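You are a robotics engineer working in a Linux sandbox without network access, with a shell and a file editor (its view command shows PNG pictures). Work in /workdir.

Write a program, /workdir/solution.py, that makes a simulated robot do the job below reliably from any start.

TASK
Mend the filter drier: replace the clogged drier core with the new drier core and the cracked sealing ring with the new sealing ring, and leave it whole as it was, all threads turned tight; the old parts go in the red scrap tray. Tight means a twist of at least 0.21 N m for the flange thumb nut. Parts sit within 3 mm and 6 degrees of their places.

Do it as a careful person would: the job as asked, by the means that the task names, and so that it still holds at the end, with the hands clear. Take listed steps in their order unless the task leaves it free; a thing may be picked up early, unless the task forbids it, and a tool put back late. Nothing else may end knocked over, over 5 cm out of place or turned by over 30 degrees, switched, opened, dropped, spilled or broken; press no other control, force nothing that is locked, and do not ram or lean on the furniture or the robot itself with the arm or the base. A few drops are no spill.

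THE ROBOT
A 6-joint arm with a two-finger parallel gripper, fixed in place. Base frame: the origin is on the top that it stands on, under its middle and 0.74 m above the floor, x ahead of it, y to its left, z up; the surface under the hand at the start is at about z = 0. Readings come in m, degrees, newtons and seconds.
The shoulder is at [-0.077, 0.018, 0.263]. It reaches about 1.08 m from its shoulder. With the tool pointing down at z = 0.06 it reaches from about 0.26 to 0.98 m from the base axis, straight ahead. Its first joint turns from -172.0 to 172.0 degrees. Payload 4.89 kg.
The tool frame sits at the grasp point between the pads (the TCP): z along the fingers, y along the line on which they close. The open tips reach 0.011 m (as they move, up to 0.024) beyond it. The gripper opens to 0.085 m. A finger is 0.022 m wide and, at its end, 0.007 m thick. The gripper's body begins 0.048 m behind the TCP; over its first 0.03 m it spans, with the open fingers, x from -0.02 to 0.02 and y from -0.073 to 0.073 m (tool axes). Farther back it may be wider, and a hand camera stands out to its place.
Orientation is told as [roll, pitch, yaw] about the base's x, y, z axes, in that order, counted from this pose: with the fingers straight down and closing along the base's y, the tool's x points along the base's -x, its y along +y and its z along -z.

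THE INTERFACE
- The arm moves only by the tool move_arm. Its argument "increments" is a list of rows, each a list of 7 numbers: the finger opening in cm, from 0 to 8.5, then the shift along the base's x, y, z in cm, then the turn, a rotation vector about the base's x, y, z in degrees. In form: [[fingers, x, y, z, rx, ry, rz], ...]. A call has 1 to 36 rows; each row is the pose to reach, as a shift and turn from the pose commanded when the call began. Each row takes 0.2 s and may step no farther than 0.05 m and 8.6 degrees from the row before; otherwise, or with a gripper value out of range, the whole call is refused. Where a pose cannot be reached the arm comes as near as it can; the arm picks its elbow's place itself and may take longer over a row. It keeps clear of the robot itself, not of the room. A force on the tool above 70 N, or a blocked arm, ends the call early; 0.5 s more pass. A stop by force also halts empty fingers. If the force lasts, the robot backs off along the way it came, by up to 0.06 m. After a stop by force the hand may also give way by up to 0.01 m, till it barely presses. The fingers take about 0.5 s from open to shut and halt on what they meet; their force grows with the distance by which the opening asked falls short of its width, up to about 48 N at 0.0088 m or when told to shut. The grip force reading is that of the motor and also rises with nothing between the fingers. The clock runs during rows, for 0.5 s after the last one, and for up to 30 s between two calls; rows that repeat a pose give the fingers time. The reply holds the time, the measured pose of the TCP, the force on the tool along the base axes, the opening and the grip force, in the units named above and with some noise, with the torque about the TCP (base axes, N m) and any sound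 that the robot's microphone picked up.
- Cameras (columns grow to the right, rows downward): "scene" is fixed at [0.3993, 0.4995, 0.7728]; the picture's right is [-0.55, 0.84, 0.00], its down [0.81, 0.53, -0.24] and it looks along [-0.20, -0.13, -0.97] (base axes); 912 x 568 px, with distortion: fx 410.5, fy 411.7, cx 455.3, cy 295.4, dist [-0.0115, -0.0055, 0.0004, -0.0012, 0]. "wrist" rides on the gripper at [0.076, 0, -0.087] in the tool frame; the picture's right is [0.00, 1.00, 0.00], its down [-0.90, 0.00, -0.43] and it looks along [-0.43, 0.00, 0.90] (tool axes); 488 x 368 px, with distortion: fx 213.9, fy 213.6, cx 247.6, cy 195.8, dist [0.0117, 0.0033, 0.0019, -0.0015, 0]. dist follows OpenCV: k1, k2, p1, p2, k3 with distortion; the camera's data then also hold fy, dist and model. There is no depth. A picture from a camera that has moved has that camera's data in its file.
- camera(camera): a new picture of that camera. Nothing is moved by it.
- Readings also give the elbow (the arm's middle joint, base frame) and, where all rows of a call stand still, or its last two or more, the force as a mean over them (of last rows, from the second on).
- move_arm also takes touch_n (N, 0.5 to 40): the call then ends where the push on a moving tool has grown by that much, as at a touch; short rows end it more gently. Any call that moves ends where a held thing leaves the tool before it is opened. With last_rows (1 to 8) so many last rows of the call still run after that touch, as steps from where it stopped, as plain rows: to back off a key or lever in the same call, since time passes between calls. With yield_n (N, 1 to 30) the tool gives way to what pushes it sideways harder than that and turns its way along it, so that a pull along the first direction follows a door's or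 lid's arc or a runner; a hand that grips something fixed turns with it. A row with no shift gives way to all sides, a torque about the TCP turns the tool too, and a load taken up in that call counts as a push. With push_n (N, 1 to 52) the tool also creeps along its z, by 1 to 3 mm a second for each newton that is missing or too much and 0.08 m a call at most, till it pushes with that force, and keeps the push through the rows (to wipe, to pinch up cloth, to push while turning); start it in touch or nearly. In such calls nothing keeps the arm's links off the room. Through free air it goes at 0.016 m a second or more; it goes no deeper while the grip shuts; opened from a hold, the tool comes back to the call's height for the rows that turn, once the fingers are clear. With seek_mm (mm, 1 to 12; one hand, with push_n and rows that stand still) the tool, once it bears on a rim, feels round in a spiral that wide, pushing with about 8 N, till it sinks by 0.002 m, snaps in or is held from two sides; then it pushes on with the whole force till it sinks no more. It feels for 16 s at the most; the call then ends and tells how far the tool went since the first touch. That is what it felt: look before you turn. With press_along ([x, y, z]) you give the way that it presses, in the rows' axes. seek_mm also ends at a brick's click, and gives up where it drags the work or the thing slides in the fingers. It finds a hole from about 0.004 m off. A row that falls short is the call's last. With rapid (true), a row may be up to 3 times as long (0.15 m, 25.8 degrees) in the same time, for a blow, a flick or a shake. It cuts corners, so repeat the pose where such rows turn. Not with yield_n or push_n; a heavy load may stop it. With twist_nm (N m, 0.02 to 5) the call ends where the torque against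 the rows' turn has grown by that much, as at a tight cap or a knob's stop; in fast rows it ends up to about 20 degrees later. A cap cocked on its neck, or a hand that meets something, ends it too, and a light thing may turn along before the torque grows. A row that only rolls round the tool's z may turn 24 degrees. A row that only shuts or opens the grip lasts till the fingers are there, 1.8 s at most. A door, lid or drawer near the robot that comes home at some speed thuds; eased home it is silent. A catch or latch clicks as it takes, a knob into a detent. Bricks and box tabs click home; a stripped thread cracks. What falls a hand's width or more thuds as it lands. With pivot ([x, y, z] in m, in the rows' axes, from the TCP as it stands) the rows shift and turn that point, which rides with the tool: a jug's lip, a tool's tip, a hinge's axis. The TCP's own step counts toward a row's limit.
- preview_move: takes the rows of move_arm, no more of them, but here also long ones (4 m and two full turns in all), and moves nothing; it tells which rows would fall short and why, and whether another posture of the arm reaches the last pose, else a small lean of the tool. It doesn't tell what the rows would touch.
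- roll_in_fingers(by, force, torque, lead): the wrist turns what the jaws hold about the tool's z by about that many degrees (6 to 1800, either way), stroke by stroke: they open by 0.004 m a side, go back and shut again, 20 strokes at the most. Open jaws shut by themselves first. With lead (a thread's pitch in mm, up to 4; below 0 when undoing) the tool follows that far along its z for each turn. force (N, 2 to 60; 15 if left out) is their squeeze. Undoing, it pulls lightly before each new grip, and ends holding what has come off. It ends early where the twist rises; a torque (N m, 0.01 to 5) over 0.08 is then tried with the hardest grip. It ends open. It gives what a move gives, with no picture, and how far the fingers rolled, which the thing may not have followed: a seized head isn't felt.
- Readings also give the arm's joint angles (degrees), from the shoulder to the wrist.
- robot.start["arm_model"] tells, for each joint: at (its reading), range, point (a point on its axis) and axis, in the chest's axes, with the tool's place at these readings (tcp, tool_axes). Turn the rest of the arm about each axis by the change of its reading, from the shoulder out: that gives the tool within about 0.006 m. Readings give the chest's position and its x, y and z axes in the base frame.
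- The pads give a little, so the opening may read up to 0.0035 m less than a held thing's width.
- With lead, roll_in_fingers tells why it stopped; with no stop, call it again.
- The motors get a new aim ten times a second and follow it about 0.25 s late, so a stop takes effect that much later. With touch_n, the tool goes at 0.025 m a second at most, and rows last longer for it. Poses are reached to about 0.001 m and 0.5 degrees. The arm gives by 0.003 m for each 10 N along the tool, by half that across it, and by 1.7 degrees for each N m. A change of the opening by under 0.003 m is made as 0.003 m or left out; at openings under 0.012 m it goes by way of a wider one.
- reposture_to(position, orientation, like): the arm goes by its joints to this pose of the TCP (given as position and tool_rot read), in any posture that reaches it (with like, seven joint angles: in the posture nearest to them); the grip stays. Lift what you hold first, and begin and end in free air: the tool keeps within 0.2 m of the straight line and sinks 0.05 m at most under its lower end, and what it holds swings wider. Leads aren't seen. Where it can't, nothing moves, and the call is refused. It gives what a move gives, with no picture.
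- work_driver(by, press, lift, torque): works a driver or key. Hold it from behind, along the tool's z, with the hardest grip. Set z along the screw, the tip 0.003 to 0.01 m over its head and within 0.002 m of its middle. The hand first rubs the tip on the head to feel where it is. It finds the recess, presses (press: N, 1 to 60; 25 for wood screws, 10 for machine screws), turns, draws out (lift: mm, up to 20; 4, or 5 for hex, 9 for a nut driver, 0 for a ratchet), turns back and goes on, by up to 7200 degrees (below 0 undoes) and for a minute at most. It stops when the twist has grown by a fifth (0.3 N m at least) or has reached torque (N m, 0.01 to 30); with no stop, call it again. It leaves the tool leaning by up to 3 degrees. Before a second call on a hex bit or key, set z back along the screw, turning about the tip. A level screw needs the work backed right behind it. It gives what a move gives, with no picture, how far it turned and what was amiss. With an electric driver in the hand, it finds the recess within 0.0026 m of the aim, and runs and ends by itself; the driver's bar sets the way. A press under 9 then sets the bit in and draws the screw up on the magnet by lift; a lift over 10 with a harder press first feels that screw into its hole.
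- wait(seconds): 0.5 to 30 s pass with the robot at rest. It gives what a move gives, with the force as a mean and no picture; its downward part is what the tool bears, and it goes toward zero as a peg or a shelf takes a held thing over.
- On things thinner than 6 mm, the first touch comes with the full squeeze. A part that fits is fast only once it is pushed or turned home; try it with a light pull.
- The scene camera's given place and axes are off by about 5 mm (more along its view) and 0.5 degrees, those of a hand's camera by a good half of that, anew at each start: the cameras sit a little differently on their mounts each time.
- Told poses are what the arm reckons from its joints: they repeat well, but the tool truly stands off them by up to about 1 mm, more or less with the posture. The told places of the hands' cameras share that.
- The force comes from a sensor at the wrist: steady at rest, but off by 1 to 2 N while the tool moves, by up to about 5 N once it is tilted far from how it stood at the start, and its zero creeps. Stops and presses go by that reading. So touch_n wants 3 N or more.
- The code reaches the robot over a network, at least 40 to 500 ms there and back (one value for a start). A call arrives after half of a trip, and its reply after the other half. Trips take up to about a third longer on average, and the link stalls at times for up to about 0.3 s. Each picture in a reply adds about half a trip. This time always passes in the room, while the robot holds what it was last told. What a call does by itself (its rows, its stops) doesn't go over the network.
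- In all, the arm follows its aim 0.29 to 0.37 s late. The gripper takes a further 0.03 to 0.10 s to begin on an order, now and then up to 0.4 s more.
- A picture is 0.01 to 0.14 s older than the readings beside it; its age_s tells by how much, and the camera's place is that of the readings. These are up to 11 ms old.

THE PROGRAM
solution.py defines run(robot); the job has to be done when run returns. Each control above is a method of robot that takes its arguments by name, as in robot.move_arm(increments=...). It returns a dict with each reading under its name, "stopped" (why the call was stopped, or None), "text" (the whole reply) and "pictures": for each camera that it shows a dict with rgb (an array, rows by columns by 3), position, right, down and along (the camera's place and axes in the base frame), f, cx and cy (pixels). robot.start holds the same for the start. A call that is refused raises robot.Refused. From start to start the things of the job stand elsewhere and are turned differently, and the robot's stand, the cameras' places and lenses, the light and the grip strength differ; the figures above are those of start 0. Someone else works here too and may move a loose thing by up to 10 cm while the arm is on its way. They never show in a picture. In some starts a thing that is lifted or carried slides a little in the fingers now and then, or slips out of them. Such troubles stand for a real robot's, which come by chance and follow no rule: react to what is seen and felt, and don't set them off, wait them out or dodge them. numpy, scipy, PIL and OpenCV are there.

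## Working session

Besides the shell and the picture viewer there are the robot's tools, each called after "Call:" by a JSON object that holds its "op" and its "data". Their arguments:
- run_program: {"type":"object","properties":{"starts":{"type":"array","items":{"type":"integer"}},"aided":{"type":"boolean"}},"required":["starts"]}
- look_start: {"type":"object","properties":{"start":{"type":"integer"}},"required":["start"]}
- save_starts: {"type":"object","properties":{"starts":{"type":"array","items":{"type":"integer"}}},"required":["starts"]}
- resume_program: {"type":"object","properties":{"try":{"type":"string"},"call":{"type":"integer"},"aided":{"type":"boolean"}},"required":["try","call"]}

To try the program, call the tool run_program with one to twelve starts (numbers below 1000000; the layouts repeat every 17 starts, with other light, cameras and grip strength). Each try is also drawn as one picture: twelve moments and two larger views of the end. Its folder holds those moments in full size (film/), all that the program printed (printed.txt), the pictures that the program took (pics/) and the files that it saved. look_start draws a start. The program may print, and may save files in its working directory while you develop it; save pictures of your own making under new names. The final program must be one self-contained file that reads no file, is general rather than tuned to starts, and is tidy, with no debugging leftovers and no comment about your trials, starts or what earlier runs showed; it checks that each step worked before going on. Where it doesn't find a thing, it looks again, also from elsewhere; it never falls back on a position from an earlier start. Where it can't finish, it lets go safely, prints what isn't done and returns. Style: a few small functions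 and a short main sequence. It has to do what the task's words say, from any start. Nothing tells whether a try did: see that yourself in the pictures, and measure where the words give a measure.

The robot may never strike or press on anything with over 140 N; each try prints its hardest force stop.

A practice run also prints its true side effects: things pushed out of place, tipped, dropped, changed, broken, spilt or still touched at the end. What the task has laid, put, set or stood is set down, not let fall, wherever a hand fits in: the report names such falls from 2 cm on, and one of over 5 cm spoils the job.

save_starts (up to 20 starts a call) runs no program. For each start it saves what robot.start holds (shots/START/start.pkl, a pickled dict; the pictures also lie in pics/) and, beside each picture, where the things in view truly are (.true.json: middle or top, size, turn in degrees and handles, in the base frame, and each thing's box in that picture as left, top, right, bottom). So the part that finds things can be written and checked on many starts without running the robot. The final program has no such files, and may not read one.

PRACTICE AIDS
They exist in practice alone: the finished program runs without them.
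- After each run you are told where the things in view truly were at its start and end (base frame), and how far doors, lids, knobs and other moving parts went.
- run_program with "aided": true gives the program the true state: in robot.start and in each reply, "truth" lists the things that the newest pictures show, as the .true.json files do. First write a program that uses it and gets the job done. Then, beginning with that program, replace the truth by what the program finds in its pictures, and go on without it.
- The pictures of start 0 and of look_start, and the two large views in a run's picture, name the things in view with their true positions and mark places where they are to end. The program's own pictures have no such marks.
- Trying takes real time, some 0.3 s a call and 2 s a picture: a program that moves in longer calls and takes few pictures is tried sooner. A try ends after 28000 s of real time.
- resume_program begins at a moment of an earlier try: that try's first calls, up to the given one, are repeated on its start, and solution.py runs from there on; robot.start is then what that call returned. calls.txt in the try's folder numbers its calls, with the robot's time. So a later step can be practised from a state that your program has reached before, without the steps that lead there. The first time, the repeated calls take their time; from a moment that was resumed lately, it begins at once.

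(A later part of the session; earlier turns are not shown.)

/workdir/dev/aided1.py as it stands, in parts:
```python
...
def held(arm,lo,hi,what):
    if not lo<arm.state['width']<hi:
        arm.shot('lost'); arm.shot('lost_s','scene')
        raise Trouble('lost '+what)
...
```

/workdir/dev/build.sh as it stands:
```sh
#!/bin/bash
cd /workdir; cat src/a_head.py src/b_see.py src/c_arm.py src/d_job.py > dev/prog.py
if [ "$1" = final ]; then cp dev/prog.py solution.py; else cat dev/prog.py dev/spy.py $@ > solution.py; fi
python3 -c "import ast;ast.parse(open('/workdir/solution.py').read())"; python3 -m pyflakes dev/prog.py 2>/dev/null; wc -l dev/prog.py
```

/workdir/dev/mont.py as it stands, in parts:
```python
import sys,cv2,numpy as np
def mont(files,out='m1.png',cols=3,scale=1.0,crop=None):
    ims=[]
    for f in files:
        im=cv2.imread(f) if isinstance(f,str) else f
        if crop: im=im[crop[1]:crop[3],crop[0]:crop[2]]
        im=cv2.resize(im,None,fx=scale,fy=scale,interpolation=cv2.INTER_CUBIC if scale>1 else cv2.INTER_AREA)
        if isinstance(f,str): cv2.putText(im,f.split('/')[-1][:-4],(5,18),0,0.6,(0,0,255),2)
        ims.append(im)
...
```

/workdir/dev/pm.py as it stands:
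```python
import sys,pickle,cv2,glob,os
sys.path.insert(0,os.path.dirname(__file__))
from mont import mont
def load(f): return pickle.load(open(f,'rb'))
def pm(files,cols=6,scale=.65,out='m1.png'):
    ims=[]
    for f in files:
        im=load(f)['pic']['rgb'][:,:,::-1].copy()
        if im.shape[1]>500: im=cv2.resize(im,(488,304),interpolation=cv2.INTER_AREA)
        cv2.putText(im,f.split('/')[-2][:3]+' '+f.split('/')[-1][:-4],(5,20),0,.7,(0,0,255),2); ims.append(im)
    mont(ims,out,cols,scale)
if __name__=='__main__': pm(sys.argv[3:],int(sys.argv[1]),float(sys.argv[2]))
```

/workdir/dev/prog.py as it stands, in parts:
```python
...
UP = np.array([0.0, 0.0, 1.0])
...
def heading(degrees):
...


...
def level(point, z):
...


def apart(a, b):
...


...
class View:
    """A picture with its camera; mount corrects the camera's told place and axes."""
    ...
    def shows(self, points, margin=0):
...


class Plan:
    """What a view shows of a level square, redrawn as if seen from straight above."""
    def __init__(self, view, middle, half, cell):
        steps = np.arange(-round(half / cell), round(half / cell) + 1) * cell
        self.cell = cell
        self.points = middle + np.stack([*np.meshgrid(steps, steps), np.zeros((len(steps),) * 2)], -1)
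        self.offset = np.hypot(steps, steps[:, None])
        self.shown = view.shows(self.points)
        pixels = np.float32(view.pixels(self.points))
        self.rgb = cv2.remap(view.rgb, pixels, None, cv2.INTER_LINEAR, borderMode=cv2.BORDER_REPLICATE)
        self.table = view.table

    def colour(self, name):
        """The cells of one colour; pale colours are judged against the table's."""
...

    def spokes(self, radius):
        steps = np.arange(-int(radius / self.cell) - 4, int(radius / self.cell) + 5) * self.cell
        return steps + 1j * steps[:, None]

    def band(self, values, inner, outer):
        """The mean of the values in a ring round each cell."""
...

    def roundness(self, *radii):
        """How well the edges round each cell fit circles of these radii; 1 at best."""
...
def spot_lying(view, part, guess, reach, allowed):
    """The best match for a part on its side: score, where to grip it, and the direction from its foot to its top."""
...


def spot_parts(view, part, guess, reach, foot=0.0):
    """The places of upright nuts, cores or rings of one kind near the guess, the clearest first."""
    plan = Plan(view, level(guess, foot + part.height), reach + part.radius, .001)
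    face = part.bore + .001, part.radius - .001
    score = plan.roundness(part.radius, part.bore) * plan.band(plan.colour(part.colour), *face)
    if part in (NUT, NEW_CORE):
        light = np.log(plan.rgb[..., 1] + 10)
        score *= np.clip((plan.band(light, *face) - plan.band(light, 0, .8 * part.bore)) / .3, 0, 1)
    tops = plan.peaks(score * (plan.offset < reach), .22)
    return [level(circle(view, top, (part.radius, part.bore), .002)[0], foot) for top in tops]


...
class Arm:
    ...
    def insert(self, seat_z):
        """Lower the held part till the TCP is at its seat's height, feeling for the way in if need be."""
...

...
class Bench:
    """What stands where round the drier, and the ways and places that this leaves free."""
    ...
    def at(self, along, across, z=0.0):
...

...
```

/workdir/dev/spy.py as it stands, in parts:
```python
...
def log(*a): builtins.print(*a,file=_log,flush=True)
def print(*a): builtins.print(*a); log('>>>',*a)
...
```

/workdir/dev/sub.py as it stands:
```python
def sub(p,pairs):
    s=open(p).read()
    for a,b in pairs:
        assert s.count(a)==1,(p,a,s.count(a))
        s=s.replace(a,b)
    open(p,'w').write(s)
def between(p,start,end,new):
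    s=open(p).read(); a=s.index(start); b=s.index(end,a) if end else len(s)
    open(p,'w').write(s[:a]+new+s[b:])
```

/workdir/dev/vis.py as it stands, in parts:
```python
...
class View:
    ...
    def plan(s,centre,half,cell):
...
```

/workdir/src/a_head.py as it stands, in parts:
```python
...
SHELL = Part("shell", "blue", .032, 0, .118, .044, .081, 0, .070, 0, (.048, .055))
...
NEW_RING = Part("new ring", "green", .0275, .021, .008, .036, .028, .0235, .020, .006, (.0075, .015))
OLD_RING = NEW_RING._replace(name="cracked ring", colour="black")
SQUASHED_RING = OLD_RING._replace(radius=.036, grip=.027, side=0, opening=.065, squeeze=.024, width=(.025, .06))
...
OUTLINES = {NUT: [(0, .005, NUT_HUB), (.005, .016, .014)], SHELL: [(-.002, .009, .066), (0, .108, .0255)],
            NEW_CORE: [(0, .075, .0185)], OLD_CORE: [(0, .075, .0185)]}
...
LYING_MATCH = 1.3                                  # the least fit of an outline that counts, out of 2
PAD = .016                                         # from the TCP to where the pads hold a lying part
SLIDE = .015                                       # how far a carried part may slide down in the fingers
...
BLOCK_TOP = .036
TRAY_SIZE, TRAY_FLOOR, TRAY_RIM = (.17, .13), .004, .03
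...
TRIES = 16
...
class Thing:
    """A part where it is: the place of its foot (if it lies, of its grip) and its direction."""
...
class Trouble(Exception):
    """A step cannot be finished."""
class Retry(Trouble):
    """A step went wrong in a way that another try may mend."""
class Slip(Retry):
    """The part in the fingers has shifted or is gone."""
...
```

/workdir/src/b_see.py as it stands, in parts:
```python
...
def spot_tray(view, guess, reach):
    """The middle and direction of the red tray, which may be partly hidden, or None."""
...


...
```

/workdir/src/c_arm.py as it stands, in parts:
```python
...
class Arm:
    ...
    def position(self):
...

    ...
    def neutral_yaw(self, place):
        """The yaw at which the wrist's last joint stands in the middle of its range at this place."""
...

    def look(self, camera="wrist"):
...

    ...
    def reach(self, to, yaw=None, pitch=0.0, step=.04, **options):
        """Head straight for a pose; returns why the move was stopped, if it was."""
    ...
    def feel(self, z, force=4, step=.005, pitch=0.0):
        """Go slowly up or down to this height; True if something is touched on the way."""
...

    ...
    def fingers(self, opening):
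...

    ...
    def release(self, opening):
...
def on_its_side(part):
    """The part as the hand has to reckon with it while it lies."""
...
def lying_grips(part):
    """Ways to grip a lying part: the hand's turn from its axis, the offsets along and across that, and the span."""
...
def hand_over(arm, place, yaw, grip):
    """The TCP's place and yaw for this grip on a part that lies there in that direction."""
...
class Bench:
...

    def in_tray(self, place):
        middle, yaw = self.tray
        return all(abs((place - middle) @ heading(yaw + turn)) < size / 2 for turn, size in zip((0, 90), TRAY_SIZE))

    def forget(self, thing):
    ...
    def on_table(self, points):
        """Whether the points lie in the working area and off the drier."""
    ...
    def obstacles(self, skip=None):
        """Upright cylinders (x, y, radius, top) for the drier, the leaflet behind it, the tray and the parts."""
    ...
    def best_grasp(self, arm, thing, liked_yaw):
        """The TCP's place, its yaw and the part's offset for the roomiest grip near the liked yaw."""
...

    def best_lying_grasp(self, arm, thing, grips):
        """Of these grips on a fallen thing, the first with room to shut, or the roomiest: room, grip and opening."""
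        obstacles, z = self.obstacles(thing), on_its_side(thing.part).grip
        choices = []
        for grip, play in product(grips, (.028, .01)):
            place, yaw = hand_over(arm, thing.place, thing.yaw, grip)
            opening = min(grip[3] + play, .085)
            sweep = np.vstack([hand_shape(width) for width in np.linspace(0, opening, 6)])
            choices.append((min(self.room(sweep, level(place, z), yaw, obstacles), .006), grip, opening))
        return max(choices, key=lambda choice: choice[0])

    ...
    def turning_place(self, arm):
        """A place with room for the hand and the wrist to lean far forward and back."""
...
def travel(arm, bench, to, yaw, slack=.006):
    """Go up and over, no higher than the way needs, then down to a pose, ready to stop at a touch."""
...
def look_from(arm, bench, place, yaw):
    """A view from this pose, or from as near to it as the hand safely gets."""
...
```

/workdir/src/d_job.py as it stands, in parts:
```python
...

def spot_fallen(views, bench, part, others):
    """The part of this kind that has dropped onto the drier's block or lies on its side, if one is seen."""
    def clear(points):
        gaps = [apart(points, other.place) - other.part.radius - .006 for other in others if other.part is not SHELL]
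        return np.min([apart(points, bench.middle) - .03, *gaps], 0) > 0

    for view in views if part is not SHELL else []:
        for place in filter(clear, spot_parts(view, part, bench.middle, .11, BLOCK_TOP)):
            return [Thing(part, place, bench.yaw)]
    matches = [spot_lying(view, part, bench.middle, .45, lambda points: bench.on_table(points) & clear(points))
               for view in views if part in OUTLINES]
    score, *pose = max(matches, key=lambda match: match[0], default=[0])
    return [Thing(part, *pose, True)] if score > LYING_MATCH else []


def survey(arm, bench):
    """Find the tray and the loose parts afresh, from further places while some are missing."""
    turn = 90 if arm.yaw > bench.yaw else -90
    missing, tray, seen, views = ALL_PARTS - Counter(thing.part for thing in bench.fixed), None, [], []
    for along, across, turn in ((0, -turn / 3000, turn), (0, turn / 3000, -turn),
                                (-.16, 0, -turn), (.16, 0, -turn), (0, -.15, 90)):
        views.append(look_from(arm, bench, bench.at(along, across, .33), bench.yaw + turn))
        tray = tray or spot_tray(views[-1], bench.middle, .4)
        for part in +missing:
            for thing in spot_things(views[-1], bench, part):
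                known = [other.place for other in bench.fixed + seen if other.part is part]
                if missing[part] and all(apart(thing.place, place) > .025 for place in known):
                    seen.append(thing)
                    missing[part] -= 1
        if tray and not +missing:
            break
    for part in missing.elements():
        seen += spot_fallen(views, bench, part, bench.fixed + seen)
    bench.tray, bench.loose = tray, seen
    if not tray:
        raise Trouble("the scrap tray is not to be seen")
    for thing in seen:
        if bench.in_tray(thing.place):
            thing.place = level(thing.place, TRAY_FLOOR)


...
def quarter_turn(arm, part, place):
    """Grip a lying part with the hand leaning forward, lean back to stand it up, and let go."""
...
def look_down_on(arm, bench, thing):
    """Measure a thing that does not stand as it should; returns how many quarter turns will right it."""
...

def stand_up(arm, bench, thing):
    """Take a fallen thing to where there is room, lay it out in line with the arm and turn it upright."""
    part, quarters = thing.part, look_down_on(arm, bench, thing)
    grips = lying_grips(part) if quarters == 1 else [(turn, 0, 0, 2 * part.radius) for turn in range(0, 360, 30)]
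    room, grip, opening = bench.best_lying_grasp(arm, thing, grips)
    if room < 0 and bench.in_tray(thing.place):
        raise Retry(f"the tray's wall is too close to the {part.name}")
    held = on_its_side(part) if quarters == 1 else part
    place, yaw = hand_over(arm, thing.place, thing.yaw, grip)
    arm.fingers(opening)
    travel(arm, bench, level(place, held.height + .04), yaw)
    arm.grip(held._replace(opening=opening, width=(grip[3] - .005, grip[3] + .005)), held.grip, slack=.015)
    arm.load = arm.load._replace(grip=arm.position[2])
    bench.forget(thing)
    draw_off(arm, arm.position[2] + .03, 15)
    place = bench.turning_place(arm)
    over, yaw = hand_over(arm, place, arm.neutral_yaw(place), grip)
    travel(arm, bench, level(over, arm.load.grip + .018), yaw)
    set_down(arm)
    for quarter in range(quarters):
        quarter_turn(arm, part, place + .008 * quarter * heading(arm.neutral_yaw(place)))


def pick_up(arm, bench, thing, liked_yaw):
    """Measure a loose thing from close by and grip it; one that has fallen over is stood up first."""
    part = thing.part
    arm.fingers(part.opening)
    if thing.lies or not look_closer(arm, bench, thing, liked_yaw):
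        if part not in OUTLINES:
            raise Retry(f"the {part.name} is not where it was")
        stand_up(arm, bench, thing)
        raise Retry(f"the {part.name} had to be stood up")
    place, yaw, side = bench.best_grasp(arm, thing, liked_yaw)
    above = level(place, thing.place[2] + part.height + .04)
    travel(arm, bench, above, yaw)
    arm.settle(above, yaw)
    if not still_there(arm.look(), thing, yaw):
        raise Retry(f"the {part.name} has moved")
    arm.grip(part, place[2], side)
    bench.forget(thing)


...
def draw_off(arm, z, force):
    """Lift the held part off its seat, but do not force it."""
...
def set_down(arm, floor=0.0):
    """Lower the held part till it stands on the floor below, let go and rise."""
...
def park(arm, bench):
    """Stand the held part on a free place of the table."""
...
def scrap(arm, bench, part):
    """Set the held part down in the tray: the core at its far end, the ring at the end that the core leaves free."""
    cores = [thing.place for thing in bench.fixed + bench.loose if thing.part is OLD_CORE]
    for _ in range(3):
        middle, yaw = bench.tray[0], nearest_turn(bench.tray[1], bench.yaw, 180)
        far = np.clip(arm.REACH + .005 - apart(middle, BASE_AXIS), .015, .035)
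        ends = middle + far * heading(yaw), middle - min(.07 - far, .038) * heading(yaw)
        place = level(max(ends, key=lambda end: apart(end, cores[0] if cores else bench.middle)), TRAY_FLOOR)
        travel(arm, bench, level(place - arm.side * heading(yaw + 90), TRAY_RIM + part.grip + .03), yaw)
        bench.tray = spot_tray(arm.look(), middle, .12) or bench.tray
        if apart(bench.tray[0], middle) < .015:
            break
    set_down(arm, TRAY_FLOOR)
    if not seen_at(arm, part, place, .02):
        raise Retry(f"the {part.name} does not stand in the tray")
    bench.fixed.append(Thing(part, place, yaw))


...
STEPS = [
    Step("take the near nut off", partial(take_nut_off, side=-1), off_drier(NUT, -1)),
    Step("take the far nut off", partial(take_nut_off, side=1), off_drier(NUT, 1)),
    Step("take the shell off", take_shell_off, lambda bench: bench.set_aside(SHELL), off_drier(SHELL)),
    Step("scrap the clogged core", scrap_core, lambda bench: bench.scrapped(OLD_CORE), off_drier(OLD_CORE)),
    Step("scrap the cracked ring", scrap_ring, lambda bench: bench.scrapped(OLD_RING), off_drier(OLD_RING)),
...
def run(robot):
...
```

View /tmp/m.png

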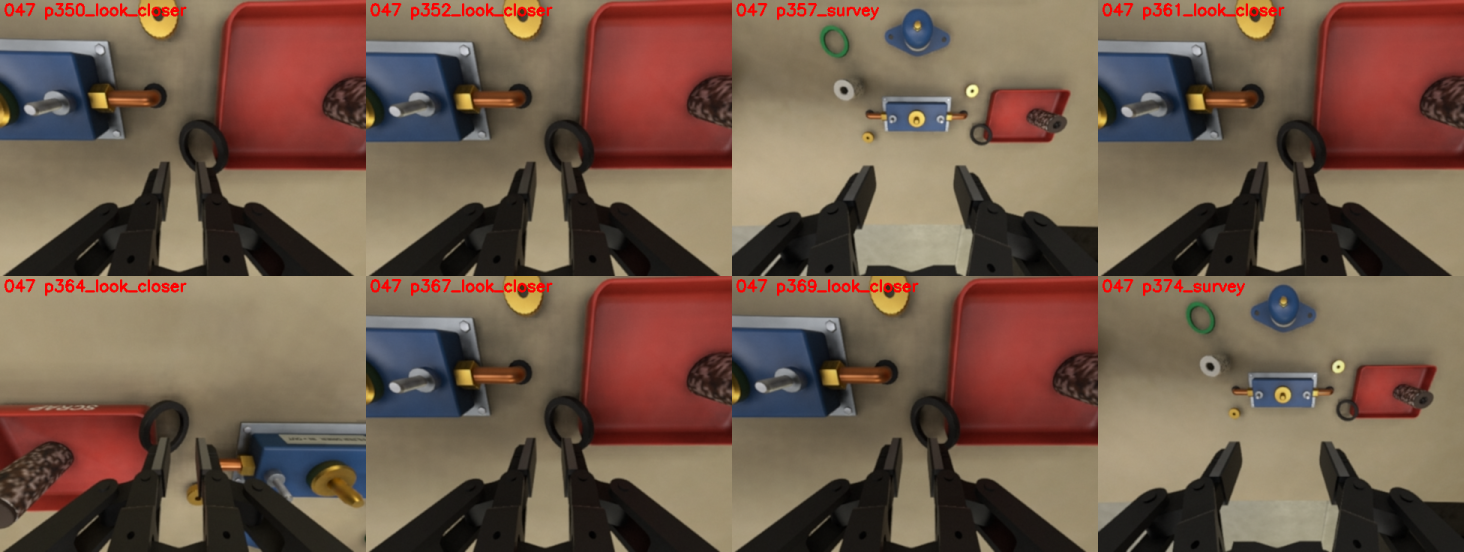

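```bash
cd /workdir && python3 - <<'E'
import sys; sys.path.insert(0,'dev')
from sub import *
sub('src/b_see.py',[('''        self.table = view.table

''','''        self.table, self.eye = view.table, view.eye

'''),
('''    def spokes(self, radius):''','''    def behind(self, values, points):
        """The values of the cells that lie in line with these points as the camera sees them."""
        corner, rays = self.points[0, 0] - self.eye, points - self.eye
        x, y, _ = np.moveaxis(rays * corner[2] / rays[..., 2:] - corner, -1, 0) / self.cell
        return ndimage.map_coordinates(values, [y, x], order=0)

    def spokes(self, radius):'''),
('''def spot_parts(view''','''def spot_leaning(views, part, places):
    """The best match in all views for a ring that leans on something: score, place and the way down its slope."""
    middle, radius, best = places.mean(0), (part.radius + part.bore) / 2, (0, None, 0)
    plans = [Plan(view, level(middle, .02), apart(places, middle).max() + .08, .001) for view in views]
    masks = [plan.colour(part.colour) for plan in plans]
    witnesses = np.maximum(sum(view.shows(places, 10) for view in views), 2)
    for tilt, yaw in product((20, 35, 50, 65), range(0, 360, 20)):
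        hoop = Rotation.from_euler("yz", [tilt, yaw], True).apply([radius * heading(a) for a in range(0, 360, 24)])
        points = places[:, None, None] + (.005 + hoop[:, 2].max()) * UP + [hoop, 1.6 * hoop]
        score = sum(plan.behind(mask, points).mean(2) @ [1, -1] for plan, mask in zip(plans, masks)) / witnesses
        if score.max() > best[0]:
            best = score.max(), places[score.argmax()], yaw
    return best


def spot_parts(view''')])
E
dev/build.sh; cat > dev/t_lean.py <<'E'
import sys,glob,pickle,numpy as np,time
sys.path.insert(0,'dev')
import prog as P
from multiprocessing import Pool
def job(run):
    st=pickle.load(open(sorted(glob.glob(f'runs/{run}/state*.pk'))[0],'rb')); b=P.Bench(st['middle'],st['yaw'])
    fs=sorted(glob.glob(f'runs/{run}/p*.pkl')); grp=[]; D=None
    for f in fs:
        if 'survey' not in f: grp=[]; continue
        grp.append(f)
        if len(grp)>=5: D=grp[-5:]
    D=[pickle.load(open(f,'rb')) for f in D or [f for f in fs if 'survey' in f][-3:]]
    t=[a for d in D for a in d['truth'] if 'cracked' in a['name'] and 'centre' in a][-1]
    V=[P.View(d['pic'],d['mount']) for d in D]
    places=np.array([b.at(a,c) for a in np.arange(-.18,.4,.005) for c in np.arange(-.11,.11,.005)])
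    t0=time.time(); s,p,y=P.spot_leaning(V,P.OLD_RING,places); dt=time.time()-t0
    f,fp,_=P.spot_leaning(V,P.OLD_RING,places[P.apart(places,t['centre'])>.05])
    c=np.array(t['centre'])-b.middle
    return run,len(V),'true',np.round([c@b.along,c@b.across,c[2]],3),t['tilt'],'score %.2f err %.1f dir %d false %.2f at %.2f %.2f  %.1fs'%(s,1000*P.apart(p,t['centre']),(y-b.yaw)%360,f,(fp-b.middle)@b.along,(fp-b.middle)@b.across,dt)
for r in Pool(2).map(job,['045_start500','045_start502','045_start504','045_start505','045_start507','046_start502','047_start508']): print(*r)
E
python3 dev/t_lean.py
```

```text
1166 dev/prog.py
045_start500 5 true [ 0.324 -0.022  0.04 ] 13 score 0.58 err 11.1 dir 165 false 0.40 at 0.27 -0.02  7.9s
045_start502 5 true [0.181 0.019 0.029] 52 score 0.61 err 4.2 dir 350 false 0.57 at 0.30 -0.00  6.9s
045_start504 5 true [0.197 0.029 0.024] 39 score 0.83 err 3.7 dir 4 false 0.57 at 0.31 0.01  5.8s
045_start505 5 true [ 0.183 -0.01   0.03 ] 57 score 0.62 err 117.9 dir 270 false 0.62 at 0.30 0.00  5.4s
045_start507 5 true [-0.   -0.    0.04] 0 score 0.59 err 10.0 dir 229 false 0.27 at -0.10 0.00  3.6s
046_start502 5 true [0.277 0.035 0.028] 47 score 0.57 err 3.2 dir 30 false 0.47 at 0.22 0.03  4.9s
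047_start508 5 true [-0.    -0.001  0.04 ] 0 score 0.64 err 10.6 dir 294 false 0.24 at -0.12 0.07  3.7s
```

```bash
cd /workdir && python3 - <<'E'
import sys; sys.path.insert(0,'dev')
from sub import *
sub('src/a_head.py',[('''PAD = .016 ''','''LEANING_MATCH = .42                                # the least fit of a leaning ring, out of 1
PAD = .016 ''')])
between('src/d_job.py','def spot_fallen','def survey','''def spot_fallen(views, bench, part, others):
    """The part of this kind that has dropped onto the drier's block, leans or lies on its side, if one is seen."""
    def clear(points):
        gaps = [apart(points, other.place) - other.part.radius - .006 for other in others if other.part is not SHELL]
        return np.min([apart(points, bench.middle) - .03, *gaps], 0) > 0

    for view in views if part is not SHELL else []:
        for place in filter(clear, spot_parts(view, part, bench.middle, .11, BLOCK_TOP)):
            return [Thing(part, place, bench.yaw)]
    if part not in OUTLINES:
        places = np.array([bench.at(a, b) for a in np.arange(-.18, .4, .005) for b in np.arange(-.11, .11, .005)])
        score, *pose = spot_leaning(views, part, places[clear(places)])
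        return [Thing(part, *pose)] if score > LEANING_MATCH else []
    matches = [spot_lying(view, part, bench.middle, .45, lambda points: bench.on_table(points) & clear(points))
               for view in views]
    score, *pose = max(matches, key=lambda match: match[0])
    return [Thing(part, *pose, True)] if score > LYING_MATCH else []


''')
sub('src/d_job.py',[('''def pick_up(arm''','''def lay_flat(arm, bench, ring):
    """Put the shut fingers into a ring that leans on something, and draw it down its slope."""
    part, yaw = ring.part, arm.neutral_yaw(ring.place)
    arm.fingers(.085)
    views = [look_from(arm, bench, level(ring.place, .15), yaw + turn) for turn in (-80, 0, 80)]
    score, place, downhill = spot_leaning(views, part, Plan(views[0], ring.place, .03, .002).points.reshape(-1, 3))
    if score < LEANING_MATCH:
        raise Retry(f"the {part.name} is not where it was")
    bench.forget(ring)
    end = place + .035 * heading(downhill)
    yaw = bench.best_grasp(arm, Thing(part._replace(side=0, opening=0), end, downhill), downhill)[1]
    arm.fingers(0)
    travel(arm, bench, level(place, .095), yaw)
    arm.feel(place[2] + part.grip, 3, .003)
    arm.reach(level(end, arm.position[2]), step=.005, touch_n=8)


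def pick_up(arm'''),
('''one that has fallen over is stood up first."""''','''one that does not stand as it should is righted first."""'''),
('''        if part not in OUTLINES:
            raise Retry(f"the {part.name} is not where it was")
        stand_up(arm, bench, thing)
        raise Retry(f"the {part.name} had to be stood up")
''','''        put_right = stand_up if part in OUTLINES else lay_flat
        put_right(arm, bench, thing)
        raise Retry(f"the {part.name} had to be put right")
''')])
sub('dev/t_lean.py',[("if len(grp)>=5: D=grp[-5:]","if len(grp)>=5 and run[-3:] not in('507','508'): D=grp[-5:]"),
("    t0=time.time()","    core=[a for d in D for a in d['truth'] if 'clogged' in a['name'] and 'centre' in a][-1]; places=places[P.apart(places,core['centre'])>.022]\n    t0=time.time()")])
E
cat > dev/p7.py <<'E'
STEPS[:]=STEPS[:6]; TRIES=18
DR={'rng':None,'done':Counter()}
def toss(arm,bench,n):
    part=arm.load
    if DR['done'][part.name]>=n: return
    if DR['rng'] is None: DR['rng']=np.random.default_rng(int(abs(arm.mount[0])*1e7))
    r=DR['rng']; DR['done'][part.name]+=1
    kind=r.choice(['out','in','pipe','block','block']if part.colour=='green' else ['out','out','in','pipe','pipe','block'])
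    s=r.choice([-1,1])
    a,b={'out':(.175-r.uniform(.003,.02),r.uniform(-.04,.04)),'in':(.175+r.uniform(.003,.02),r.uniform(-.03,.03)),'pipe':(r.uniform(.08,.135),r.uniform(-.02,.02)),'block':(r.uniform(-.07,.07),s*r.uniform(.037,.055))}[kind]
    travel(arm,bench,bench.at(a,b-arm.side,.11),bench.yaw)
    log('!!! dropping',part.name,kind,a,b); arm.release(part.opening)
    raise Slip('TEST '+kind)
_scrap=scrap
def scrap(arm,bench,part):
    if part is OLD_RING: toss(arm,bench,4)
    return _scrap(arm,bench,part)
_pick=pick_up
def pick_up(arm,bench,thing,y):
    _pick(arm,bench,thing,y)
    if thing.part is NEW_RING: toss(arm,bench,2)
_print=print
LAST=[None]
def print(*a):
    log('>>>',*a)
    if a!=LAST[0]: builtins.print(' '.join(a).replace('Trying again: ','').replace('the ',''),end=' ')
    else: builtins.print('+',end='')
    LAST[0]=a
E
dev/build.sh dev/p7.py; python3 dev/t_lean.py
```

```text
1187 dev/prog.py
045_start500 5 true [ 0.324 -0.022  0.04 ] 13 score 0.57 err 10.7 dir 165 false 0.33 at 0.26 -0.04  4.4s
045_start502 5 true [0.181 0.019 0.029] 52 score 0.67 err 4.2 dir 350 false 0.43 at 0.32 0.00  4.0s
045_start504 5 true [0.197 0.029 0.024] 39 score 0.85 err 3.7 dir 4 false 0.45 at 0.33 0.01  3.5s
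045_start505 5 true [ 0.183 -0.01   0.03 ] 57 score 0.51 err 2.5 dir 10 false 0.42 at 0.32 -0.01  3.2s
045_start507 3 true [ 0.2   -0.017  0.022] 149 score 0.76 err 2.4 dir 349 false 0.63 at 0.32 -0.00  2.8s
046_start502 5 true [0.277 0.035 0.028] 47 score 0.53 err 3.2 dir 30 false 0.39 at 0.00 0.01  4.3s
047_start508 3 true [ 0.165 -0.047  0.022] 136 score 1.00 err 5.5 dir 114 false 0.78 at 0.34 -0.01  2.7s
```

Call:
{"op": "run_program", "data": {"starts": [500,501,502,505,507,508], "aided": true}}

```text
start 500: the program ran to its end; ended at 1605 s after 722 calls; force stops 0; side effects: none; picture: runs/048_start500/film.png
truly, at the start (base frame, m): new drier core middle [0.535, 0.032, 0.038], turned 52.0 degrees; new sealing ring middle [0.345, -0.185, 0.004], turned -106.0 degrees; drier shell middle [0.615, -0.219, 0.103], turned -45.0 degrees; flange thumb nut middle [0.576, -0.18, 0.058], turned -45.0 degrees; flange thumb nut middle [0.655, -0.259, 0.058], turned -45.0 degrees; cracked sealing ring middle [0.615, -0.219, 0.04], turned -45.0 degrees; scrap top [0.799, -0.403, 0.004], turned -45.0 degrees
truly, at the end (base frame, m): new drier core middle [0.535, 0.032, 0.038], turned 52.0 degrees; new sealing ring middle [0.615, -0.22, 0.04], turned -56.0 degrees; drier shell middle [0.488, -0.347, 0.059], turned -45.0 degrees; flange thumb nut middle [0.555, -0.121, 0.008], turned 32.0 degrees; flange thumb nut middle [0.662, -0.369, 0.008], turned 176.0 degrees; clogged drier core middle [0.83, -0.434, 0.042], turned -45.0 degrees; cracked sealing ring middle [0.7, -0.292, 0.018], turned 35.0 degrees; scrap top [0.803, -0.406, 0.004], turned -45.0 degrees; drier leaflet middle [0.87, 0.04, 0.243], turned -45.0 degrees; red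 scrap tray middle [0.803, -0.406, 0.015], turned -45.0 degrees
thumb nut slipped. TEST pipe. cracked ring has moved. ++++++TEST out. cracked ring had to be put right. ++++++++new ring slipped. TEST out. new ring had to be put right. +++Not done: scrap cracked ring.

start 501: the program ran to its end; ended at 2485 s after 1153 calls; force stops 0; side effects: none; picture: runs/048_start501/film.png
truly, at the start (base frame, m): new drier core middle [0.299, 0.362, 0.038], turned 174.0 degrees; new sealing ring middle [0.071, 0.396, 0.004], turned -91.0 degrees; drier shell middle [0.22, 0.54, 0.103], turned 90.0 degrees; flange thumb nut middle [0.22, 0.484, 0.058], turned 90.0 degrees; flange thumb nut middle [0.22, 0.596, 0.058], turned 90.0 degrees; scrap top [0.22, 0.8, 0.004], turned 90.0 degrees; drier leaflet middle [-0.14, 0.542, 0.243], turned 92.0 degrees
truly, at the end (base frame, m): new drier core middle [0.299, 0.362, 0.038], turned 174.0 degrees; new sealing ring middle [0.245, 0.743, 0.031], turned 59.0 degrees; drier shell middle [0.4, 0.54, 0.059], turned 90.0 degrees; flange thumb nut middle [0.15, 0.42, 0.008], turned -112.0 degrees; flange thumb nut middle [0.161, 0.67, 0.008], turned -55.0 degrees; clogged drier core middle [0.222, 0.858, 0.042], turned 90.0 degrees; cracked sealing ring middle [0.221, 0.783, 0.008], turned 132.0 degrees; scrap top [0.223, 0.82, 0.004], turned 90.0 degrees; red scrap tray middle [0.223, 0.82, 0.015], turned 90.0 degrees; drier leaflet middle [-0.14, 0.542, 0.243], turned 92.0 degrees
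TEST pipe. TEST block. +cracked ring had to be put right. +++++TEST in. cracked ring had to be put right. +TEST pipe. TEST in. new ring had to be put right. +++++++++++++++Stopped: no try to fit new ring worked. Not done: fit new ring.

start 502: the program ran to its end; ended at 2086 s after 965 calls; force stops 0; side effects: none; picture: runs/048_start502/film.png
truly, at the start (base frame, m): new drier core middle [0.3, -0.419, 0.038], turned 22.0 degrees; new sealing ring middle [0.306, -0.302, 0.004], turned -102.0 degrees; drier shell middle [0.28, -0.59, 0.103], turned -90.0 degrees; flange thumb nut middle [0.28, -0.534, 0.058], turned -90.0 degrees; flange thumb nut middle [0.28, -0.646, 0.058], turned -90.0 degrees; scrap top [0.28, -0.85, 0.004], turned -90.0 degrees; drier leaflet middle [0.644, -0.59, 0.243], turned -90.0 degrees
truly, at the end (base frame, m): new drier core middle [0.3, -0.419, 0.038], turned 22.0 degrees; new sealing ring middle [0.449, -0.168, 0.029], turned 83.0 degrees; drier shell middle [0.12, -0.58, 0.059], turned -90.0 degrees; flange thumb nut middle [0.22, -0.461, 0.008], turned 159.0 degrees; flange thumb nut middle [0.205, -0.704, 0.008], turned -68.0 degrees; clogged drier core middle [0.28, -0.878, 0.042], turned -90.0 degrees; cracked sealing ring middle [0.285, -0.706, 0.019], turned -32.0 degrees; scrap top [0.28, -0.85, 0.004], turned -90.0 degrees; red scrap tray middle [0.28, -0.85, 0.015], turned -90.0 degrees
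TEST pipe. TEST out. cracked ring had to be put right. TEST pipe. cracked ring had to be put right. +++++++++++++TEST block. +new ring is not to be seen. +++++++++++++++Stopped: no try to fit new ring worked. Not done: scrap cracked ring, fit new ring.

start 505: the program ran to its end; ended at 2649 s after 1283 calls; force stops 0; side effects: fd scrap was pushed out of place; picture: runs/048_start505/film.png
truly, at the start (base frame, m): new drier core middle [0.012, 0.477, 0.038], turned -160.0 degrees; new sealing ring middle [0.291, 0.524, 0.004], turned 2.0 degrees; drier shell middle [0.17, 0.54, 0.103], turned 90.0 degrees; flange thumb nut middle [0.17, 0.484, 0.058], turned 90.0 degrees; flange thumb nut middle [0.17, 0.596, 0.058], turned 90.0 degrees; scrap top [0.17, 0.8, 0.004], turned 90.0 degrees
truly, at the end (base frame, m): new drier core middle [0.012, 0.477, 0.038], turned -160.0 degrees; new sealing ring middle [0.165, 0.656, 0.018], turned 22.0 degrees; drier shell middle [0.369, 0.67, 0.059], turned 90.0 degrees; flange thumb nut middle [0.23, 0.411, 0.008], turned -49.0 degrees; flange thumb nut middle [0.103, 0.668, 0.008], turned -89.0 degrees; clogged drier core middle [0.171, 0.89, 0.042], turned 88.0 degrees; cracked sealing ring middle [0.049, 0.742, 0.004], turned -122.0 degrees; scrap top [0.171, 0.852, 0.004], turned 88.0 degrees; red scrap tray middle [0.171, 0.852, 0.015], turned 88.0 degrees; drier leaflet middle [-0.194, 0.54, 0.243], turned 90.0 degrees
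TEST block. TEST in. cracked ring had to be put right. TEST out. cracked ring had to be put right. ++++TEST in. cracked ring had to be put right. +hand did not get to [0.193 0.883 0.088]. hand did not get to [0.193 0.882 0.088]. hand did not get to [0.193 0.883 0.088]. hand did not get to [0.192 0.883 0.088]. hand did not get to [0.147 0.883 0.088]. +TEST pipe. new ring had to be put right. ++++++++++++++++Stopped: no try to fit new ring worked. Not done: scrap cracked ring, fit new ring.

start 507: the program ran to its end; ended at 1055 s after 432 calls; force stops 0; side effects: none; picture: runs/048_start507/film.png
truly, at the start (base frame, m): new drier core middle [0.266, 0.396, 0.038], turned 37.0 degrees; new sealing ring middle [0.169, 0.33, 0.004], turned -84.0 degrees; drier shell middle [0.17, 0.49, 0.103], turned 90.0 degrees; flange thumb nut middle [0.17, 0.434, 0.058], turned 90.0 degrees; flange thumb nut middle [0.17, 0.546, 0.058], turned 90.0 degrees; scrap top [0.17, 0.75, 0.004], turned 90.0 degrees; drier leaflet middle [-0.181, 0.488, 0.243], turned 90.0 degrees
truly, at the end (base frame, m): new drier core middle [0.266, 0.396, 0.038], turned 37.0 degrees; new sealing ring middle [0.17, 0.49, 0.04], turned -38.0 degrees; drier shell middle [0.349, 0.53, 0.059], turned 90.0 degrees; flange thumb nut middle [0.06, 0.43, 0.008], turned -120.0 degrees; flange thumb nut middle [0.099, 0.611, 0.008], turned -54.0 degrees; clogged drier core middle [0.179, 0.807, 0.042], turned 87.0 degrees; cracked sealing ring middle [0.172, 0.731, 0.008], turned 134.0 degrees; scrap top [0.177, 0.771, 0.004], turned 86.0 degrees; drier leaflet middle [-0.181, 0.488, 0.243], turned 90.0 degrees; red scrap tray middle [0.177, 0.771, 0.015], turned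 86.0 degrees
TEST in. cracked ring had to be put right. ++cracked ring has moved. TEST block. TEST pipe. +TEST in. new ring had to be put right. TEST block. Done: drier is mended and old parts are in tray.

start 508: the program ran to its end; ended at 839 s after 317 calls; force stops 0; side effects: none; picture: runs/048_start508/film.png
truly, at the start (base frame, m): new drier core middle [0.354, 0.277, 0.038], turned 43.0 degrees; new sealing ring middle [0.269, 0.319, 0.004], turned 20.0 degrees; drier shell middle [0.502, 0.332, 0.103], turned 45.0 degrees; flange thumb nut middle [0.462, 0.293, 0.058], turned 45.0 degrees; flange thumb nut middle [0.542, 0.372, 0.058], turned 45.0 degrees; scrap top [0.686, 0.516, 0.004], turned 45.0 degrees
truly, at the end (base frame, m): new drier core middle [0.354, 0.277, 0.038], turned 43.0 degrees; new sealing ring middle [0.502, 0.332, 0.04], turned -34.0 degrees; drier shell middle [0.629, 0.206, 0.059], turned 45.0 degrees; flange thumb nut middle [0.452, 0.198, 0.008], turned -95.0 degrees; flange thumb nut middle [0.552, 0.467, 0.008], turned -149.0 degrees; clogged drier core middle [0.713, 0.543, 0.042], turned 45.0 degrees; cracked sealing ring middle [0.661, 0.49, 0.008], turned -39.0 degrees; scrap top [0.687, 0.517, 0.004], turned 45.0 degrees; drier leaflet middle [0.245, 0.59, 0.243], turned 45.0 degrees; red scrap tray middle [0.687, 0.517, 0.015], turned 45.0 degrees
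TEST block. +cracked ring has moved. TEST out. cracked ring had to be put right. cracked ring slipped. new ring slipped. TEST block. Done: drier is mended and old parts are in tray.
```

```bash
cd /workdir && wc -l solution.py dev/prog.py && python3 - <<'E'
import sys,glob,pickle,numpy as np,re
sys.path.insert(0,'dev')
import prog as P
for st in (500,501,502,505,507,508):
    run=f'runs/048_start{st}'
    s=pickle.load(open(sorted(glob.glob(f'{run}/state*.pk'))[0],'rb')); b=P.Bench(s['middle'],s['yaw'])
    L=open(run+'/log.txt').read().split('\n'); n=0; last=None; rep=0
    def parse(l):
        m=re.match(r'(\d+) \S+ t\d+ (\[.*?\]) (\S+) F (\[.*?\])',l); p=np.array(eval(m[2]))/1000; y=float(m[3])
        rings=re.findall(r"\('ring', (\[.*?\]), (\d+)\)",l)
        f=lambda q:np.round(1000*np.array([(q-b.middle)@b.along,(q-b.middle)@b.across,q[2]])).astype(int).tolist()
        r=None
        if rings:
            o=np.array(eval(rings[0][0]))/1000; t=int(rings[0][1]); r=(f(p+o[0]*P.heading(y)+o[1]*P.heading(y+90)+o[2]*P.UP),min(t,180-t))
        return m[1],f(p),round((y-b.yaw+180)%360-180),r,'STOP'*('stopped' in l)
    print(st)
    for i,l in enumerate(L):
        if 'lay_flat/feel' in l:
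            a,c,d=parse(L[i-1]),parse(l),parse(L[i+1])
            rep=rep+1 if last is not None and abs(np.array(c[1][:2])-last).max()<8 else 0
            last=np.array(c[1][:2])
            if rep<2: print(' ',c[0],'tcp',c[1],'yaw',c[2],'ring',c[3],'-> tcp',d[1],'ring',d[3],d[4])
E
```

```text
  1267 solution.py
  1187 dev/prog.py
  2454 total
500
  267 tcp [118, -9, 50] yaw 125 ring ([115, -10, 18], 33) -> tcp [147, -28, 50] ring None 
  298 tcp [115, -7, 50] yaw 135 ring ([115, -10, 18], 33) -> tcp [145, -28, 50] ring None 
  583 tcp [164, -7, 59] yaw 125 ring ([161, -8, 23], 41) -> tcp [129, 2, 60] ring ([112, -8, 18], 32) 
  614 tcp [160, -9, 29] yaw 125 ring ([162, -9, 23], 44) -> tcp [155, -7, 29] ring ([159, -2, 21], 39) STOP
501
  220 tcp [10, 44, 70] yaw 110 ring ([12, 53, 23], 45) -> tcp [-2, 78, 70] ring None 
  253 tcp [13, 49, 68] yaw 90 ring ([11, 53, 24], 44) -> tcp [13, 83, 68] ring None 
  443 tcp [185, 22, 54] yaw 10 ring ([191, 22, 27], 31) -> tcp [219, 28, 54] ring ([190, 22, 25], 40) 
  481 tcp [191, 20, 32] yaw -10 ring ([190, 21, 25], 40) -> tcp [225, 14, 33] ring ([220, 16, 21], 29) 
  594 tcp [200, -24, 54] yaw 10 ring ([199, -25, 31], 37) -> tcp [234, -18, 54] ring ([240, -1, 8], 0) 
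  632 tcp [203, -25, 54] yaw -10 ring ([201, -25, 31], 37) -> tcp [237, -30, 54] ring None 
502
  181 tcp [160, -32, 28] yaw 160 ring ([158, -29, 21], 39) -> tcp [131, -36, 29] ring ([138, -38, 4], 0) STOP
  234 tcp [117, 7, 50] yaw 170 ring ([116, 4, 19], 33) -> tcp [152, 0, 50] ring None 
  269 tcp [119, 7, 51] yaw 90 ring ([116, 5, 19], 33) -> tcp [153, 0, 50] ring None 
505
  199 tcp [192, 5, 32] yaw 10 ring ([195, 3, 23], 34) -> tcp [226, 11, 31] ring ([216, 9, 8], 0) 
  254 tcp [138, 34, 29] yaw 30 ring ([139, 33, 13], 19) -> tcp [107, 28, 30] ring ([110, 35, 16], 27) STOP
  287 tcp [109, 36, 29] yaw 70 ring ([112, 35, 14], 19) -> tcp [100, 38, 30] ring ([109, 35, 20], 29) STOP
  320 tcp [107, 39, 28] yaw 80 ring ([112, 36, 13], 20) -> tcp [99, 44, 29] ring ([104, 45, 16], 13) STOP
  355 tcp [103, 49, 28] yaw 70 ring ([105, 45, 15], 13) -> tcp [86, 48, 29] ring ([88, 55, 15], 12) STOP
  388 tcp [90, 56, 28] yaw 120 ring ([90, 54, 15], 13) -> tcp [68, 83, 28] ring ([71, 74, 4], 0) 
  448 tcp [200, 2, 32] yaw 10 ring ([196, 4, 23], 34) -> tcp [234, 9, 33] ring ([228, 7, 22], 30) 
  486 tcp [228, 8, 32] yaw -10 ring ([228, 7, 22], 30) -> tcp [262, 2, 32] ring ([255, 1, 20], 28) 
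  710 tcp [116, 3, 50] yaw -10 ring ([116, 4, 18], 32) -> tcp [150, -2, 50] ring None 
  745 tcp [117, 3, 50] yaw -10 ring ([115, 4, 18], 32) -> tcp [151, -3, 50] ring None 
507
  169 tcp [185, 23, 64] yaw -10 ring ([194, 25, 31], 13) -> tcp [219, 18, 64] ring ([194, 24, 24], 38) 
  207 tcp [196, 23, 32] yaw -10 ring ([195, 25, 24], 38) -> tcp [230, 17, 33] ring ([224, 18, 21], 29) 
  245 tcp [225, 17, 32] yaw 0 ring ([224, 18, 22], 29) -> tcp [260, 24, 32] ring ([250, 24, 8], 0) 
  380 tcp [187, -5, 65] yaw 140 ring ([176, -8, 25], 26) -> tcp [152, 1, 65] ring None 
508
  211 tcp [156, -27, 28] yaw 35 ring ([156, -32, 20], 38) -> tcp [139, -19, 30] ring ([144, -26, 20], 37) STOP
```

```bash
cd /workdir && python3 - <<'E'
import sys,glob,pickle,numpy as np,re
sys.path.insert(0,'dev')
import prog as P
from pm import pm
L=open('runs/048_start505/log.txt').read().split('\n')
for i,l in enumerate(L):
    m=re.match(r'(\d+) ',l)
    if m: n=int(m[1])
    if 486<n<680 and (l.startswith('>>>') or 'seen' in l[:8]): print(n,l[:70] if l[0]=='>' else re.findall(r"\('cracked[^)]*\)",l))
fs=[f for f in sorted(glob.glob('runs/048_start505/p???_*.pkl')) if 486<int(f.split('/')[-1][1:4])<530]
for f in fs[:8]:
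    d=pickle.load(open(f,'rb')); t=[a for a in d['truth'] if 'cracked' in a['name'] and 'centre' in a]
    if not t: continue
    v=P.View(d['pic'],d['mount']); part=P.OLD_RING; plan=P.Plan(v,P.level(t[0]['centre'],.008),.04,.001)
    r=plan.roundness(part.radius,part.bore); c=plan.band(plan.colour('black'),.022,.0265); k=(r*c).argmax()
    print(f[-16:],t[0]['centre'],t[0]['tilt'],'%.2f %.2f'%(r.flat[k],c.flat[k]))
pm(fs[:8],4,.75,'/tmp/m.png')
E
```

```text
487 >>> Trying again: the cracked ring had to be put right.
497 ["('cracked ring', [168, 802, 4], '')"]
509 >>> Trying again: the hand did not get to [0.193 0.883 0.088].
525 ["('cracked ring', [294, 736, 0], '')"]
537 >>> Trying again: the hand did not get to [0.193 0.882 0.088].
553 ["('cracked ring', [293, 738, 0], '')"]
565 >>> Trying again: the hand did not get to [0.193 0.883 0.088].
579 ["('cracked ring', [300, 745, 0], '')"]
591 >>> Trying again: the hand did not get to [0.192 0.883 0.088].
607 ["('cracked ring', [290, 743, 0], '')"]
619 >>> Trying again: the hand did not get to [0.147 0.883 0.088].
635 ["('cracked ring', [54, 739, 0], '')"]
647 >>> Trying again: the hand did not get to [0.147 0.883 0.088].
663 ["('cracked ring', [53, 740, 0], '')"]
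676 >>> Trying again: TEST pipe.
/p492_survey.pkl [0.169, 0.798, 0.008] 0 0.35 0.67
/p495_survey.pkl [0.169, 0.798, 0.008] 0 0.33 0.64
/p497_survey.pkl [0.169, 0.798, 0.008] 0 0.27 0.58
_look_closer.pkl [0.169, 0.798, 0.008] 0 0.32 0.83
p504_pick_up.pkl [0.169, 0.798, 0.008] 0 0.16 0.75
/p520_survey.pkl [0.301, 0.74, 0.004] 0 0.50 0.99
/p523_survey.pkl [0.301, 0.74, 0.004] 0 0.40 0.98
/p525_survey.pkl [0.301, 0.74, 0.004] 0 0.45 1.00
```

View /tmp/m.png

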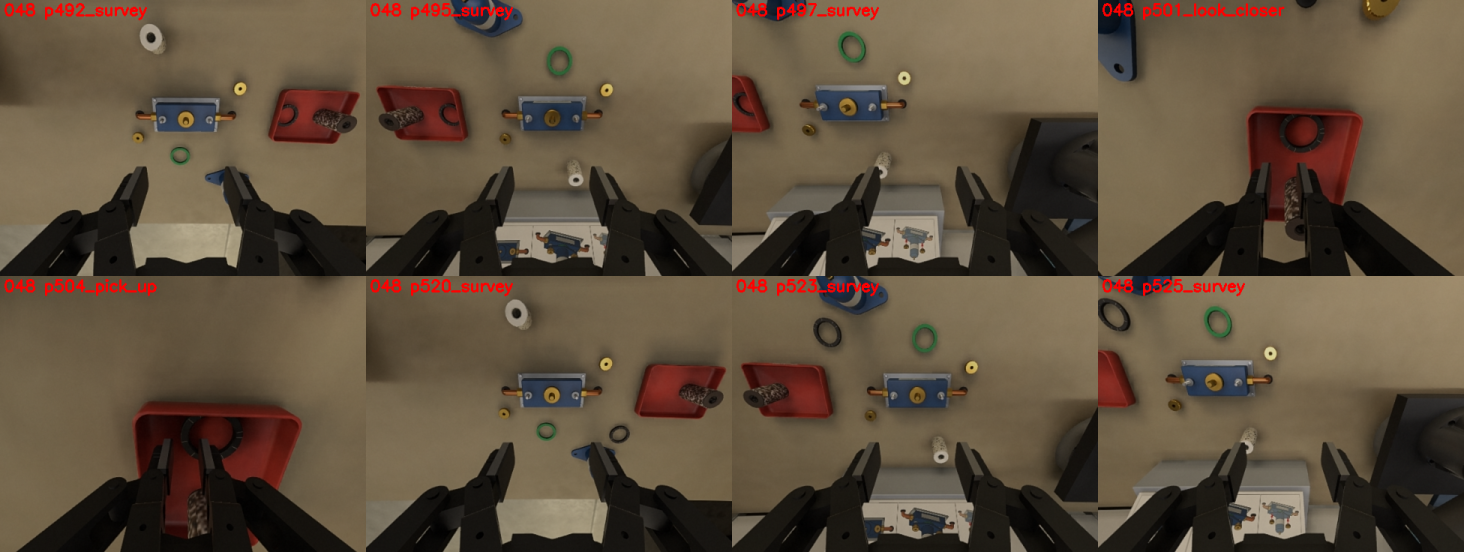

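```bash
cd /workdir && python3 - <<'E'
import sys; sys.path.insert(0,'dev')
from sub import *
sub('src/a_head.py',[("LEANING_MATCH = .42 ","LEANING_MATCH = .45 ")])
sub('src/c_arm.py',[('''    def in_tray(self, place):''','''    def follow_tray(self, pose):
        """Note where the tray is now; what was put in it has gone along."""
        for thing in self.fixed:
            if thing.place[2] == TRAY_FLOOR:
                thing.place = thing.place + pose[0] - self.tray[0]
        self.tray = pose

    def in_tray(self, place):'''),
('''    def best_lying_grasp(self, arm, thing, grips):''','''    def best_lying_grasp(self, arm, thing, grips, z):'''),
('''        obstacles, z = self.obstacles(thing), on_its_side(thing.part).grip
        choices = []
''','''        obstacles, choices = self.obstacles(thing), []
''')])
between('src/d_job.py','def stand_up','def pick_up','''def lift_fallen(arm, bench, thing, grips, held):
    """Lift a fallen thing, reckoned with as the held part, by the best of these grips."""
    floor = TRAY_FLOOR * bench.in_tray(thing.place)
    room, grip, opening = bench.best_lying_grasp(arm, thing, grips, floor + held.grip)
    if room < 0 and floor:
        raise Retry(f"the tray's wall is too close to the {held.name}")
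    place, yaw = hand_over(arm, thing.place, thing.yaw, grip)
    arm.fingers(opening)
    travel(arm, bench, level(place, held.height + .04), yaw)
    width = held.width if held.squeeze else (grip[3] - .005, grip[3] + .005)
    arm.grip(held._replace(opening=opening, width=width), floor + held.grip, slack=.012)
    arm.load = arm.load._replace(grip=arm.position[2] - floor)
    bench.forget(thing)
    draw_off(arm, arm.position[2] + .03, 15)
    return grip


def stand_up(arm, bench, thing):
    """Take a fallen thing to where there is room, lay it out in line with the arm and turn it upright."""
    part, quarters = thing.part, look_down_on(arm, bench, thing)
    if quarters == 1:
        grip = lift_fallen(arm, bench, thing, lying_grips(part), on_its_side(part))
    else:
        grip = lift_fallen(arm, bench, thing, [(turn, 0, 0, 2 * part.radius) for turn in range(0, 360, 30)], part)
    place = bench.turning_place(arm)
    over, yaw = hand_over(arm, place, arm.neutral_yaw(place), grip)
    travel(arm, bench, level(over, arm.load.grip + .018), yaw)
    set_down(arm)
    for quarter in range(quarters):
        quarter_turn(arm, part, place + .008 * quarter * heading(arm.neutral_yaw(place)))


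def lay_flat(arm, bench, ring):
    """Measure a ring that leans on something, take it across its slope and lay it on the table."""
    part, yaw = ring.part, arm.neutral_yaw(ring.place)
    arm.fingers(.085)
    views = [look_from(arm, bench, level(ring.place, .15), yaw + turn) for turn in (-80, 0, 80)]
    nearby = Plan(views[0], ring.place, .03, .002).points.reshape(-1, 3)
    score, ring.place, ring.yaw = spot_leaning(views, part, nearby)
    if score < LEANING_MATCH:
        raise Retry(f"the {part.name} is not where it was")
    grips = [(turn + askew, along, 0, 2 * part.radius)
             for askew in (0, -20, 20, -40, 40, 90) for along in (0, .008) for turn in (0, 180)]
    lift_fallen(arm, bench, ring, grips, SQUASHED_RING._replace(name=part.name, height=2 * part.radius))
    park(arm, bench)


''')
sub('src/d_job.py',[('''    bench.tray, bench.loose = tray, seen
    if not tray:
        raise Trouble("the scrap tray is not to be seen")
''','''    bench.loose = seen
    if not tray:
        raise Trouble("the scrap tray is not to be seen")
    bench.follow_tray(tray)
'''),
("        bench.tray = spot_tray(arm.look(), middle, .12) or bench.tray\n","        bench.follow_tray(spot_tray(arm.look(), middle, .12) or bench.tray)\n"),
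('''    def clear(points):
        gaps = [apart(points, other.place) - other.part.radius - .006 for other in others if other.part is not SHELL]
''','''    def clear(points, gap=.006):
        gaps = [apart(points, other.place) - other.part.radius - gap for other in others if other.part is not SHELL]
'''),("places[clear(places)]","places[clear(places, .016)]")])
sub('src/b_see.py',[("/ 2, (0, None, 0)","/ 2, (-1, None, 0)")])
E
dev/build.sh dev/p7.py; sed -i 's/TRIES=18/TRIES=14/' dev/p7.py; dev/build.sh dev/p7.py
```

```text
1201 dev/prog.py
1201 dev/prog.py
```

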